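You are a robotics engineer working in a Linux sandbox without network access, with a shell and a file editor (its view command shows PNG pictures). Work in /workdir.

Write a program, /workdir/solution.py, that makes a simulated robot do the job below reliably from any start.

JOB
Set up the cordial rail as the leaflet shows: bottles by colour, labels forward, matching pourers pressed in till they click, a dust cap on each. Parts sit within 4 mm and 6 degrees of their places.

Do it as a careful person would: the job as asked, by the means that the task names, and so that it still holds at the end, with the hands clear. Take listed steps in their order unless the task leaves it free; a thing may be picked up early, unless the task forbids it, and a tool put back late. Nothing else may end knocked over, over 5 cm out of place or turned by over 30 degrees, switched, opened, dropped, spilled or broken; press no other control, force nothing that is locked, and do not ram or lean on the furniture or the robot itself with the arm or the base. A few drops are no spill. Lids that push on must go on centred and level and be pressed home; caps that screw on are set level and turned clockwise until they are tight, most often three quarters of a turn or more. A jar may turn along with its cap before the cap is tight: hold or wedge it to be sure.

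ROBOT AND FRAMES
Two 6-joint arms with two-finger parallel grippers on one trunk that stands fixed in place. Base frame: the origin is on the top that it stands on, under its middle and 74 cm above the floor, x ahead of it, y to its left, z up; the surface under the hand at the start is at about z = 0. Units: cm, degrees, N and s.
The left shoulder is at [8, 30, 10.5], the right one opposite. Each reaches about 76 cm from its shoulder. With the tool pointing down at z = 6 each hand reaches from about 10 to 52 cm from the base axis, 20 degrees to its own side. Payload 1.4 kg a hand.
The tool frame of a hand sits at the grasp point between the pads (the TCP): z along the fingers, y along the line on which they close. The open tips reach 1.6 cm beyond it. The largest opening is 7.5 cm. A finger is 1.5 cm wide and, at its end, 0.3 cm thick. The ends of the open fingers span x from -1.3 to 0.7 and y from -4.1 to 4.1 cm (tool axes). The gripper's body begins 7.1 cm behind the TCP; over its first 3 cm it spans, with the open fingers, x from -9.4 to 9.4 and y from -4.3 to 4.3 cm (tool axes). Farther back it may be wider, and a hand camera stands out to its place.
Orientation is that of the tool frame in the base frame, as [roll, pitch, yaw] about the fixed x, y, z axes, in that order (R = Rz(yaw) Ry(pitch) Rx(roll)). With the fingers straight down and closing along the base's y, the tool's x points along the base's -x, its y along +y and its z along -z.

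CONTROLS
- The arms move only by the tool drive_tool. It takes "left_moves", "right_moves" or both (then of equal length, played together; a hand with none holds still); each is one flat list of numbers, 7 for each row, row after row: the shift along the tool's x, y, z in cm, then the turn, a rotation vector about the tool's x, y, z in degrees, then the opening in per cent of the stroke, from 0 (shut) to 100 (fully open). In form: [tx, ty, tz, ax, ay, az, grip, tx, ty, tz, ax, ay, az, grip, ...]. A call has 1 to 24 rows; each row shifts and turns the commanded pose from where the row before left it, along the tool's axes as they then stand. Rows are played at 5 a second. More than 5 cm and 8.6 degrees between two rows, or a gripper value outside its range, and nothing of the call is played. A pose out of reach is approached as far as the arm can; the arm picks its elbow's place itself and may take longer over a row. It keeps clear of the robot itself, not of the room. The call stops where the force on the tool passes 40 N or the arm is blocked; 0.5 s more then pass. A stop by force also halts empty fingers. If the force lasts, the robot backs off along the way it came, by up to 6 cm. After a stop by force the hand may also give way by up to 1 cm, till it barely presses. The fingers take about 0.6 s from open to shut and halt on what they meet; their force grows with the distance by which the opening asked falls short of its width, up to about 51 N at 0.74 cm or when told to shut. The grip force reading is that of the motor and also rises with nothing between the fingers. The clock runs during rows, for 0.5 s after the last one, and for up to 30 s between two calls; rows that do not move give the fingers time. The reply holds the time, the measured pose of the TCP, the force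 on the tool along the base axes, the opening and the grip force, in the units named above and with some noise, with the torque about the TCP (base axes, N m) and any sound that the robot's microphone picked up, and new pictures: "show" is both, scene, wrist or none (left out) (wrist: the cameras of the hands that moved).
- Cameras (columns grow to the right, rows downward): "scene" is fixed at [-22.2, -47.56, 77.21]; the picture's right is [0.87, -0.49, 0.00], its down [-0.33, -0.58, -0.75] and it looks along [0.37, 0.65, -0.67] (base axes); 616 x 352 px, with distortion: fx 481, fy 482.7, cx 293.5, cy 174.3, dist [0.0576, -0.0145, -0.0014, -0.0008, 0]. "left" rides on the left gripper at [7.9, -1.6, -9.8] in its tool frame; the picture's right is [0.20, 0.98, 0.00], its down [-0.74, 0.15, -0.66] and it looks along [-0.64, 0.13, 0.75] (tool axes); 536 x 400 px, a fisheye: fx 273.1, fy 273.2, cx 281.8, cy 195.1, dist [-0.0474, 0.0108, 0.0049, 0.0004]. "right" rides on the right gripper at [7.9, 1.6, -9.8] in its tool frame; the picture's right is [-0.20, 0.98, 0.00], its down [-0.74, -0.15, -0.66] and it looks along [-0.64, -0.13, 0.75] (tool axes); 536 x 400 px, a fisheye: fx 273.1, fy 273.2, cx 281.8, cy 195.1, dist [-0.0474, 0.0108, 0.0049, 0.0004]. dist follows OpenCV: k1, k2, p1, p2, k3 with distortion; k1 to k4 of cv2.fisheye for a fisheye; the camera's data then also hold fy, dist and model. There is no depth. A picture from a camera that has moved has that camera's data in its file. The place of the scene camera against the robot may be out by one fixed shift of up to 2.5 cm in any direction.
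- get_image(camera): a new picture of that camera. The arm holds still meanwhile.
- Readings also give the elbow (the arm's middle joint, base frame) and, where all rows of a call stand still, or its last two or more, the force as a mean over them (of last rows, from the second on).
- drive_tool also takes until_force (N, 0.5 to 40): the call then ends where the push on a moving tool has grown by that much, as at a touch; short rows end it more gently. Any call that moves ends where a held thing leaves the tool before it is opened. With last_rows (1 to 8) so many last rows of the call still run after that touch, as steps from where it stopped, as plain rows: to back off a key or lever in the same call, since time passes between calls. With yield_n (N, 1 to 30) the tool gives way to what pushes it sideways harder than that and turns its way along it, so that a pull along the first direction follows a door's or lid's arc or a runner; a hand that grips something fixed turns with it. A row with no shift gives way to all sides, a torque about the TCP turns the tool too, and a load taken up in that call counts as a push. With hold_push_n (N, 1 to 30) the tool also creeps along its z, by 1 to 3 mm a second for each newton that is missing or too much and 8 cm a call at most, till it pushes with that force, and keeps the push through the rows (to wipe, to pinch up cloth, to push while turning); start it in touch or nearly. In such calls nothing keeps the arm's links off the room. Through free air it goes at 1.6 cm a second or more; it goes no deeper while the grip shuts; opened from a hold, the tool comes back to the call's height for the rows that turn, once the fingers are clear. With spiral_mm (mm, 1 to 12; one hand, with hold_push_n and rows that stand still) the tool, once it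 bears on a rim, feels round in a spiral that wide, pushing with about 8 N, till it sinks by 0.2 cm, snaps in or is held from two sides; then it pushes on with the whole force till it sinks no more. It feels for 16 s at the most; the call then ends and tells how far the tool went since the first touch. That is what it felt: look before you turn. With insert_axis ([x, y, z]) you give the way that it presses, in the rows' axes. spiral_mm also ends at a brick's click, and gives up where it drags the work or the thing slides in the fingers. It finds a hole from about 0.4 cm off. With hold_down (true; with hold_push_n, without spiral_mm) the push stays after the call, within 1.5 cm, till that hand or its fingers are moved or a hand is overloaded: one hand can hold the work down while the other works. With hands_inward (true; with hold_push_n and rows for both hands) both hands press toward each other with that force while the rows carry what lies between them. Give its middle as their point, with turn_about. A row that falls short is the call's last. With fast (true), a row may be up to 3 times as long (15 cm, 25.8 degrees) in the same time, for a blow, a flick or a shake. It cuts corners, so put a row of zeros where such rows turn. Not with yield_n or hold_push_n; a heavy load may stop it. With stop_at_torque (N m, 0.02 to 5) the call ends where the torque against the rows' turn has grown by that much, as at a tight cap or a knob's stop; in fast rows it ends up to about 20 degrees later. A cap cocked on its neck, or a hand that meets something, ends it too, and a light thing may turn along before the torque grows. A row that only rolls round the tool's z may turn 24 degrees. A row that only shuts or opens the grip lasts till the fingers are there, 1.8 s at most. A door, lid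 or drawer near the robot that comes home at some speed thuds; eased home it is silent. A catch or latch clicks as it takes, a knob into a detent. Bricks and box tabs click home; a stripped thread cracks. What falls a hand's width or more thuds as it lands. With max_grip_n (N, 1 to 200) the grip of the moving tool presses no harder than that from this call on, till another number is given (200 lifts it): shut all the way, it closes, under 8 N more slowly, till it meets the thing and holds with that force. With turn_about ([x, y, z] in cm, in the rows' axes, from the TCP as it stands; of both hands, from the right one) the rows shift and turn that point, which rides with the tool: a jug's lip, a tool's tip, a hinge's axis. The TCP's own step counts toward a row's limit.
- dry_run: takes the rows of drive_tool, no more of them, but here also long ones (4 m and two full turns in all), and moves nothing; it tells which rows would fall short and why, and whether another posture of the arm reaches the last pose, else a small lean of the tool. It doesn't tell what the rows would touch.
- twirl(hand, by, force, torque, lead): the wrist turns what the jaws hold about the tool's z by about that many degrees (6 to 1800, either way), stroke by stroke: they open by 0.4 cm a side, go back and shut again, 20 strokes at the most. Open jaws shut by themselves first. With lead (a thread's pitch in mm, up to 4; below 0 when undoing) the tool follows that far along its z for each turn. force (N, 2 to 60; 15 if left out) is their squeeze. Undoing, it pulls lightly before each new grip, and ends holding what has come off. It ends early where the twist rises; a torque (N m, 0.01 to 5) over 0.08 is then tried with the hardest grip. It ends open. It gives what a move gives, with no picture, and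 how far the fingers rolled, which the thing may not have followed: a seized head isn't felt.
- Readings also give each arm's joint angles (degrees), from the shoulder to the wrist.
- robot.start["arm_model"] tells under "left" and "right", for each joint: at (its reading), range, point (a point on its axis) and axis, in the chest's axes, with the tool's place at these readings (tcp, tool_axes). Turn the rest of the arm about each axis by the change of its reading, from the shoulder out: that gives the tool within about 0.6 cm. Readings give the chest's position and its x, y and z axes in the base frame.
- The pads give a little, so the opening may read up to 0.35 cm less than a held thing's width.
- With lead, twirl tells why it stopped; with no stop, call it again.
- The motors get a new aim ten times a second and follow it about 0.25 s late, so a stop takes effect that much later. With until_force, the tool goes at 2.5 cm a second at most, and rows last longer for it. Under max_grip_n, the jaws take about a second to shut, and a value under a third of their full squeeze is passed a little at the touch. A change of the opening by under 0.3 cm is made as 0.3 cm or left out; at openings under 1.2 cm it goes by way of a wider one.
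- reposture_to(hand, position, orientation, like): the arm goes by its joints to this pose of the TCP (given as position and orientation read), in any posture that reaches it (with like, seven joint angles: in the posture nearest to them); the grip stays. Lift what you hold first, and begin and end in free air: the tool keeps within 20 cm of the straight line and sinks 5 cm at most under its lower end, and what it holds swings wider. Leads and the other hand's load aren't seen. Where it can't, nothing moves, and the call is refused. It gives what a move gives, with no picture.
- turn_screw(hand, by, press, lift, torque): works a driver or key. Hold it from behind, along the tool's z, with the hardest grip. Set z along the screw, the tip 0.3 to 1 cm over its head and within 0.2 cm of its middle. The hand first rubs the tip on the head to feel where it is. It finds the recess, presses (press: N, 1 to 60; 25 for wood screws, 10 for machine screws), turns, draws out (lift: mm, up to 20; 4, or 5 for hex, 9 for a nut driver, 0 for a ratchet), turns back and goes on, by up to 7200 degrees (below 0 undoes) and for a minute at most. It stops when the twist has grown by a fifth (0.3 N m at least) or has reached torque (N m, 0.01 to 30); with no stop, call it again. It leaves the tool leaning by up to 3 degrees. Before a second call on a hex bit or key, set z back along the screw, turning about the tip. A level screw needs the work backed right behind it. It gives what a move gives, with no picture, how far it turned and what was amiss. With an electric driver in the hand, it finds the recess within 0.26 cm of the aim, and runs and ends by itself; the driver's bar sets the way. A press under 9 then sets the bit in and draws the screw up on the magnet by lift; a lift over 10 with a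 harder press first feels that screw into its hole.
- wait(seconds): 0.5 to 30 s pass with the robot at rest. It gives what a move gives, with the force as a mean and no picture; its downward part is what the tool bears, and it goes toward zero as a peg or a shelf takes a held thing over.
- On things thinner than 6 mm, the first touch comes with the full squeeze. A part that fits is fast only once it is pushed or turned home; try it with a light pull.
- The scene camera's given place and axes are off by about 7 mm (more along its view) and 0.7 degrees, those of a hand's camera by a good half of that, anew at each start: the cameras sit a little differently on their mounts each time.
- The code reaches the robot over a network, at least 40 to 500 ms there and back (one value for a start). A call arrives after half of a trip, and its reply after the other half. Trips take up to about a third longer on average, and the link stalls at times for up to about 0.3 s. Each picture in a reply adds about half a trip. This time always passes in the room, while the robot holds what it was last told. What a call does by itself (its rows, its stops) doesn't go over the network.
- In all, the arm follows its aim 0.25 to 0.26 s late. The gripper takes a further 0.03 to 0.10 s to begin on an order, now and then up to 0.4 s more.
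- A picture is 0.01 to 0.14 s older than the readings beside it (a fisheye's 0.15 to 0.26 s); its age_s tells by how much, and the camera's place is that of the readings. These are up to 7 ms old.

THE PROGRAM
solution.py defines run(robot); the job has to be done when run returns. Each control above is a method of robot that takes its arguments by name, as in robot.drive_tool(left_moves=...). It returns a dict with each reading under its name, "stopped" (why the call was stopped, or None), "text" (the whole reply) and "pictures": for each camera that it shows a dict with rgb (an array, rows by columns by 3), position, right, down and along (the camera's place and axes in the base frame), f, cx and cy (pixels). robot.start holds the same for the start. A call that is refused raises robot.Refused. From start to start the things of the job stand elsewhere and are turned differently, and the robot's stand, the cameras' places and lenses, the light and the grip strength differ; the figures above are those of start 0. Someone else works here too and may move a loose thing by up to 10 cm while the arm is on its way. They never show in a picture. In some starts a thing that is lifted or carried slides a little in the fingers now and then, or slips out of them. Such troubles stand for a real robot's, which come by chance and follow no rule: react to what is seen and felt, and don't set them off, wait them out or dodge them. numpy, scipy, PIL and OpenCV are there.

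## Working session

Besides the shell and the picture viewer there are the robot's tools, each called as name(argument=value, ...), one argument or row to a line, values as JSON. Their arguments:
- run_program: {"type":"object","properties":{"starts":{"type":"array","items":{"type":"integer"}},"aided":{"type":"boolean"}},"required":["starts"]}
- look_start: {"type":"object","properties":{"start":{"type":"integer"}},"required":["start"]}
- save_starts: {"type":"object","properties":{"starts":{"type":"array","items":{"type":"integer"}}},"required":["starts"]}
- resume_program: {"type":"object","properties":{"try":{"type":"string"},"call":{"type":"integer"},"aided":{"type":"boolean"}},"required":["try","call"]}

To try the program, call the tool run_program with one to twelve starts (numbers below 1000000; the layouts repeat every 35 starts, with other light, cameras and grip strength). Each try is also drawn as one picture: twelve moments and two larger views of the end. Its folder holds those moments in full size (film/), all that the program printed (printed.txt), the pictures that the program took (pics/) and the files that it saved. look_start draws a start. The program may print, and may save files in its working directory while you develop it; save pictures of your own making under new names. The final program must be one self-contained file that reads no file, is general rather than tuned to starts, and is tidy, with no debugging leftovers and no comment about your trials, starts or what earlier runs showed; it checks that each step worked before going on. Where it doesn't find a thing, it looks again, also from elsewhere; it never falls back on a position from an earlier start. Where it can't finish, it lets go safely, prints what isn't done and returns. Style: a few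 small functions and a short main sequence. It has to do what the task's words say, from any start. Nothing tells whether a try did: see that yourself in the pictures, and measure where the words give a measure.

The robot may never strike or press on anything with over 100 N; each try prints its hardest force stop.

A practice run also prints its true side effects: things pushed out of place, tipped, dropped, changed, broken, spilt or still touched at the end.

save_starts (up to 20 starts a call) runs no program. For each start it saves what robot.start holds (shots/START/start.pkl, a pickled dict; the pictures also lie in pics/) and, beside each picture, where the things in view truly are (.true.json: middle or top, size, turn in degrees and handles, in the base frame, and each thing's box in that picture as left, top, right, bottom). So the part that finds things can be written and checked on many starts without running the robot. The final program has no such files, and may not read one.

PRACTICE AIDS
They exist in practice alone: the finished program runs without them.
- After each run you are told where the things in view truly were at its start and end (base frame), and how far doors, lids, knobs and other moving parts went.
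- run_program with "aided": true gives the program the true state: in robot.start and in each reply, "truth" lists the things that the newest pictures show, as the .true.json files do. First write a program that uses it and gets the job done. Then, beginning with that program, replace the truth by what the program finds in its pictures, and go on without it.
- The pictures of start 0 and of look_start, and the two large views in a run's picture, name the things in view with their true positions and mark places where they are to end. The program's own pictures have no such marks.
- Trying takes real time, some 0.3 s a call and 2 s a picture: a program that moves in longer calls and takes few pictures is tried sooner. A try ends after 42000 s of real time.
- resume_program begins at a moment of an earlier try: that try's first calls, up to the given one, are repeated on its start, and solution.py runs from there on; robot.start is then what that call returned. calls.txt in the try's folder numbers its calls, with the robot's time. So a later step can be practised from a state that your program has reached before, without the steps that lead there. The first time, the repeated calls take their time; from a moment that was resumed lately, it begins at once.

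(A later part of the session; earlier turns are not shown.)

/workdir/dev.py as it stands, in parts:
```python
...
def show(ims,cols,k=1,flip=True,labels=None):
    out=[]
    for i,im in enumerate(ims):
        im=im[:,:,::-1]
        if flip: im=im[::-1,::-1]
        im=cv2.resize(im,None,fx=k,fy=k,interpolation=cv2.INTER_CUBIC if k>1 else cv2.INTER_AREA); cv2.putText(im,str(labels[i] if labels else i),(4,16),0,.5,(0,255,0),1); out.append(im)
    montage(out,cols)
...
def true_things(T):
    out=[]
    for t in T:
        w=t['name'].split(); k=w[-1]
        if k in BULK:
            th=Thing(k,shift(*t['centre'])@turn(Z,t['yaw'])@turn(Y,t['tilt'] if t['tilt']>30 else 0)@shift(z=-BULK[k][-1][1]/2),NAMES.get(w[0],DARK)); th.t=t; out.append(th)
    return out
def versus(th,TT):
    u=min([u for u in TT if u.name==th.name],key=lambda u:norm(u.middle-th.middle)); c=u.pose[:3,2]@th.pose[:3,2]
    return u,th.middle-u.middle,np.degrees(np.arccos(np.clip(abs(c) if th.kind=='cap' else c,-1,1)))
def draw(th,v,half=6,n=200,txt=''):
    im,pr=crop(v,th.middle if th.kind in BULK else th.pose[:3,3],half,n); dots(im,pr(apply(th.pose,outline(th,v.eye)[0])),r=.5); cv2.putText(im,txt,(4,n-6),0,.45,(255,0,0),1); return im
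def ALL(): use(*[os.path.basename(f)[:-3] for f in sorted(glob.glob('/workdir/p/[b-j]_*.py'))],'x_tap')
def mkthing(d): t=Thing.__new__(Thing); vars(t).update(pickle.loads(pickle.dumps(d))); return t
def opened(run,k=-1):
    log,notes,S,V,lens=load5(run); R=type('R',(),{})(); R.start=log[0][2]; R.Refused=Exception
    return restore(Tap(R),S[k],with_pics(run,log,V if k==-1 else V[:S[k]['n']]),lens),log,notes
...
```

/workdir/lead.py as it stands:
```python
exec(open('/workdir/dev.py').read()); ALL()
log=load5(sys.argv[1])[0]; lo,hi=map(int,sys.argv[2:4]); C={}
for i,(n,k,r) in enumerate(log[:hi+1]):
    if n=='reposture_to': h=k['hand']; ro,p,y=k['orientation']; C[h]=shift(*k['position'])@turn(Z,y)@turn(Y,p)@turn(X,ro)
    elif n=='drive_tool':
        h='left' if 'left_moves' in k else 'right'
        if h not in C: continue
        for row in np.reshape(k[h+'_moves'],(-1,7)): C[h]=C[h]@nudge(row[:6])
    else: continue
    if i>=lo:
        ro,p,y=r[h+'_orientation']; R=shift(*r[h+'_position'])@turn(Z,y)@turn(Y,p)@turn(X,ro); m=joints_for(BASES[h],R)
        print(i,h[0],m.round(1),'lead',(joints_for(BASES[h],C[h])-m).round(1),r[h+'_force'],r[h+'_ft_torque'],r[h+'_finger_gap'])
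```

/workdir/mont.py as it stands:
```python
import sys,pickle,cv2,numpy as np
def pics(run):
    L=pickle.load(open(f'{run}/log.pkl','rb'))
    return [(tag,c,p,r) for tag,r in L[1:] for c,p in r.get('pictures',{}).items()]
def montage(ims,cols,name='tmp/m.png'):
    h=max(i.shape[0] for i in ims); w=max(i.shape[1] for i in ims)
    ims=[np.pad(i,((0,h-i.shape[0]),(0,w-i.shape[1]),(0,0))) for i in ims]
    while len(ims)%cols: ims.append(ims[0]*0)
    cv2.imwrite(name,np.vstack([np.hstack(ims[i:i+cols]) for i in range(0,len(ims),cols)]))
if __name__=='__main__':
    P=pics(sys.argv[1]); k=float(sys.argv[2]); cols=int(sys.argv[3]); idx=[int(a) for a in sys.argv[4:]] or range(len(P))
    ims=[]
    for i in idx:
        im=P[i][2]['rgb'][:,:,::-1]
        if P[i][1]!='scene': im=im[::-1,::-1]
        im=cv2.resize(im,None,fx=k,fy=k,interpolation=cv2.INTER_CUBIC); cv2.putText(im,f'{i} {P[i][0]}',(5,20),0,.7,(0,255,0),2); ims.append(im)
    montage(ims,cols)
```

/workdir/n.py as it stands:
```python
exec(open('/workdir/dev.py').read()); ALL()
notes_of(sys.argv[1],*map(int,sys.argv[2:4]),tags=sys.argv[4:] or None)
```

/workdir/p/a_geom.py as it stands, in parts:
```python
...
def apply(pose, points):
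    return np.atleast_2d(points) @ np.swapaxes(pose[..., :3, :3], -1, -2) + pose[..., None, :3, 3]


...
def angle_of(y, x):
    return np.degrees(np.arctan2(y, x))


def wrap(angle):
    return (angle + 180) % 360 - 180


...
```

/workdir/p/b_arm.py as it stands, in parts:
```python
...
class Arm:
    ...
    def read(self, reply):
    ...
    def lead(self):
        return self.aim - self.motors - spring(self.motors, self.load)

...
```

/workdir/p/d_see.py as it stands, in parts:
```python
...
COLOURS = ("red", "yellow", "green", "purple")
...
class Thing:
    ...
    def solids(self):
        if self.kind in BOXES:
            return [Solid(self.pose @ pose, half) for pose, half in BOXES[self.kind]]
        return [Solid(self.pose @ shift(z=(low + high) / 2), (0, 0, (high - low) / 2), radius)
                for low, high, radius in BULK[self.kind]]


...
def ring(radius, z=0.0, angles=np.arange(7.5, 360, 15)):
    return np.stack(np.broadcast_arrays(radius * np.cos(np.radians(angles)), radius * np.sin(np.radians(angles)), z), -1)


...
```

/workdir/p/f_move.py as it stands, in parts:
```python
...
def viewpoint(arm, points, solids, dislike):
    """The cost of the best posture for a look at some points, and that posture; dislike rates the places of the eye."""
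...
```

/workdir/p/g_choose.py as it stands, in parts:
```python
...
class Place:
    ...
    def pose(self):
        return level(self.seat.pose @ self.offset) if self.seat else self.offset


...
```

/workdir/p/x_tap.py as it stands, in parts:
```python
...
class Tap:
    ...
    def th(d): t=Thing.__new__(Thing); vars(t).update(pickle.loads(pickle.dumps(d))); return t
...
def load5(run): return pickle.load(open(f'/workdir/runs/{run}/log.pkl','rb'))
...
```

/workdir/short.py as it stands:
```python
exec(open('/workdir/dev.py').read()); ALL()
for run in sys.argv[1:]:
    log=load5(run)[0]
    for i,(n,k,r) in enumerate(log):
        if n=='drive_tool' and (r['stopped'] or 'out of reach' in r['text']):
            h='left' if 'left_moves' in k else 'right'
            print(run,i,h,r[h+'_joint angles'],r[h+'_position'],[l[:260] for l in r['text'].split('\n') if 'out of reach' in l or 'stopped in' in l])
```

View /workdir/tmp/m.png

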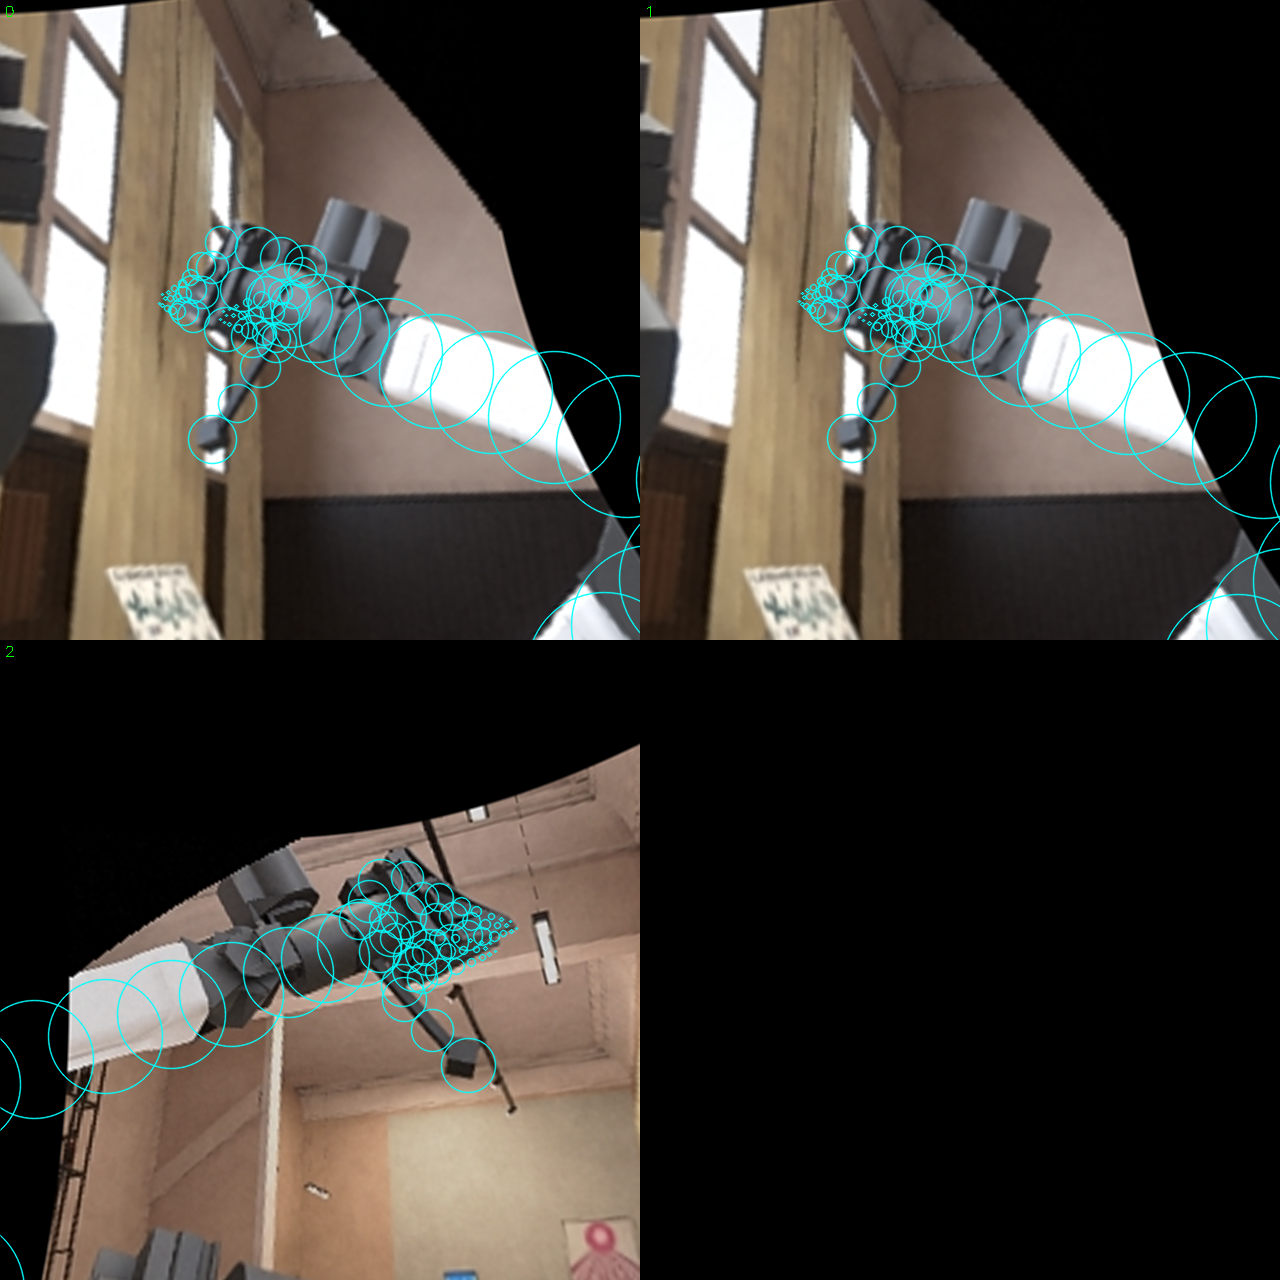

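```bash
cd /workdir && export OMP_NUM_THREADS=1
cat > tmp/q.py <<'E'
exec(open('/workdir/dev.py').read()); ALL()
run='023_start2'
log,notes,S,V,lens=load5(run); k=max(i for i,s in enumerate(S) if s['call']<=480)
print([(c,t) for c,t,*_ in notes if 380<c<510 and t in('examine','setback')])
B,log,notes=opened(run,k-3); th=[t for t in B.things if t.name=='green bottle'][0]; print(th.middle,[t.name for t in B.things if t.unsure])
points=np.vstack([th.middle + ring(2.2, z, np.arange(0, 360, 120)) for z in (-3.5,6)])
for a in B.arms: print([viewpoint(a,points,B.solids(th),lambda e:0)[0] for _ in range(5)])
E
python3 tmp/q.py | sed 's/np.float64//g' | cut -c1-420; python3 n.py 023_start2 380 510 examine refit| cut -c1-150 | head
```

```text
[(480, 'setback'), (481, 'setback'), (482, 'setback'), (483, 'setback'), (484, 'setback'), (485, 'setback'), (486, 'setback'), (487, 'setback'), (488, 'setback'), (489, 'setback'), (496, 'examine'), (500, 'examine'), (503, 'examine'), (506, 'examine')]
[19.79 35.88  8.26] []
[inf, inf, inf, inf, inf]
[(41.81238145335551), (41.87839877319166), (42.53663375414244), (43.05381485152661), (42.505930800080826)]
387 refit rail v82 0.37 0.034672406
406 refit rail v83 0.43 0.1802253
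408 refit rail v84 0.40 0.045588236
413 refit rail v85 0.42 0.16119
425 refit rail v86 0.44 0.10310078
427 refit rail v87 0.45 0.09305652
430 refit rail v88 0.41 0.049859945
443 refit rail v89 0.42 0.035932515
445 refit rail v90 0.42 0.028197948
451 refit rail v91 0.40 0.097184524
```

```bash
cd /workdir && export OMP_NUM_THREADS=1; cat > lab.py <<'E'
exec(open('/workdir/dev.py').read()); ALL()
R=[];Hh=[]
for run in sys.argv[1:]:
    B,log,notes=opened(run); rail=B.fixtures['rail']; ry=angle_of(rail.pose[Y,X],rail.pose[X,X]); print(run,'rail yaw',round(ry,2))
    for c,tag,d,vi,a in notes:
        if tag=='inspect':
            th=mkthing(d)
            try: u,e,an=versus(th,true_things(B.views[vi].truth))
            except ValueError: continue
            if norm(e)>1.5: continue
            if th.kind=='bottle':
                az=[angle_of(*apply(inv(th.pose),B.views[k].eye)[0,1::-1]) for k in (vi-1,vi)]
                R.append((th.colour,wrap(angle_of(th.pose[Y,X],th.pose[X,X])+90-u.t['yaw']),*az,a[0]))
            else: Hh.append((th.kind=='cap',a[1][1]-(u.t['centre'][2]-(20.8 if th.kind=='cap' else 18.8)),a[0]))
R=np.array(R);Hh=np.array(Hh)
for c in range(4): r=R[R[:,0]==c]; print(COLOURS[c],len(r),r[:,1].mean().round(1),r[:,1].std().round(1),np.abs(r[:,1]).max().round(1),'share',r[:,4].min().round(2))
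for nm,m in(('both+',(R[:,2]>0)&(R[:,3]>0)),('both-',(R[:,2]<0)&(R[:,3]<0)),('opp',R[:,2]*R[:,3]<0)): print(nm,m.sum(),R[m,1].mean().round(1),R[m,1].std().round(1))
for k in(0,1): h=Hh[Hh[:,0]==k]; print('cap' if k else 'pourer','height err',h[:,1].mean().round(2),h[:,1].std().round(2),h[:,1].max().round(2),'share',h[:,2].min().round(2))
E
python3 lab.py 023_start{0,2,4,12} 2>/dev/null
```

```text
023_start0 rail yaw 0.12
023_start2 rail yaw -0.04
023_start4 rail yaw 0.29
023_start12 rail yaw -0.4
red 32 0.6 1.3 3.0 share 0.52
yellow 29 0.4 2.3 7.6 share 0.5
green 33 0.1 1.4 2.5 share 0.49
purple 34 -0.5 1.3 2.9 share 0.5
both+ 19 1.6 1.8
both- 0 nan nan
opp 109 -0.1 1.5
pourer height err 0.14 0.03 0.21 share 0.42
cap height err 0.0 0.13 0.17 share 0.31
```

```bash
cd /workdir && export OMP_NUM_THREADS=1; cat > tmp/q.py <<'E'
exec(open('/workdir/dev.py').read()); ALL()
ims=[];L=[];E=[]
for run in ['023_start%d'%s for s in (0,2,4,12)]:
    B,log,notes=opened(run)
    for c,tag,d,vi,a in notes:
        if tag=='inspect' and d['kind']=='bottle':
            th=mkthing(d)
            try: u,e,an=versus(th,true_things(B.views[vi].truth))
            except ValueError: continue
            err=wrap(angle_of(th.pose[Y,X],th.pose[X,X])+90-u.t['yaw'])
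            if abs(err)>2.9:
                print(run,c,vi,th.name,round(err,1),u.t['yaw'])
                for k in(vi-1,vi): ims.append(draw(th,B.views[k],9,360)[:,90:270]); L.append(k)
show(ims[:8],8,flip=False,labels=L)
E
python3 tmp/q.py
```

```text
023_start0 208 57 red bottle -3.0 -79.0
023_start0 435 98 yellow bottle 7.6 -91.0
023_start0 474 105 yellow bottle 3.7 -91.0
023_start2 971 196 yellow bottle -4.2 -90.0
023_start2 1239 246 yellow bottle 3.1 -91.0
023_start2 1908 364 yellow bottle 3.2 -91.0
```

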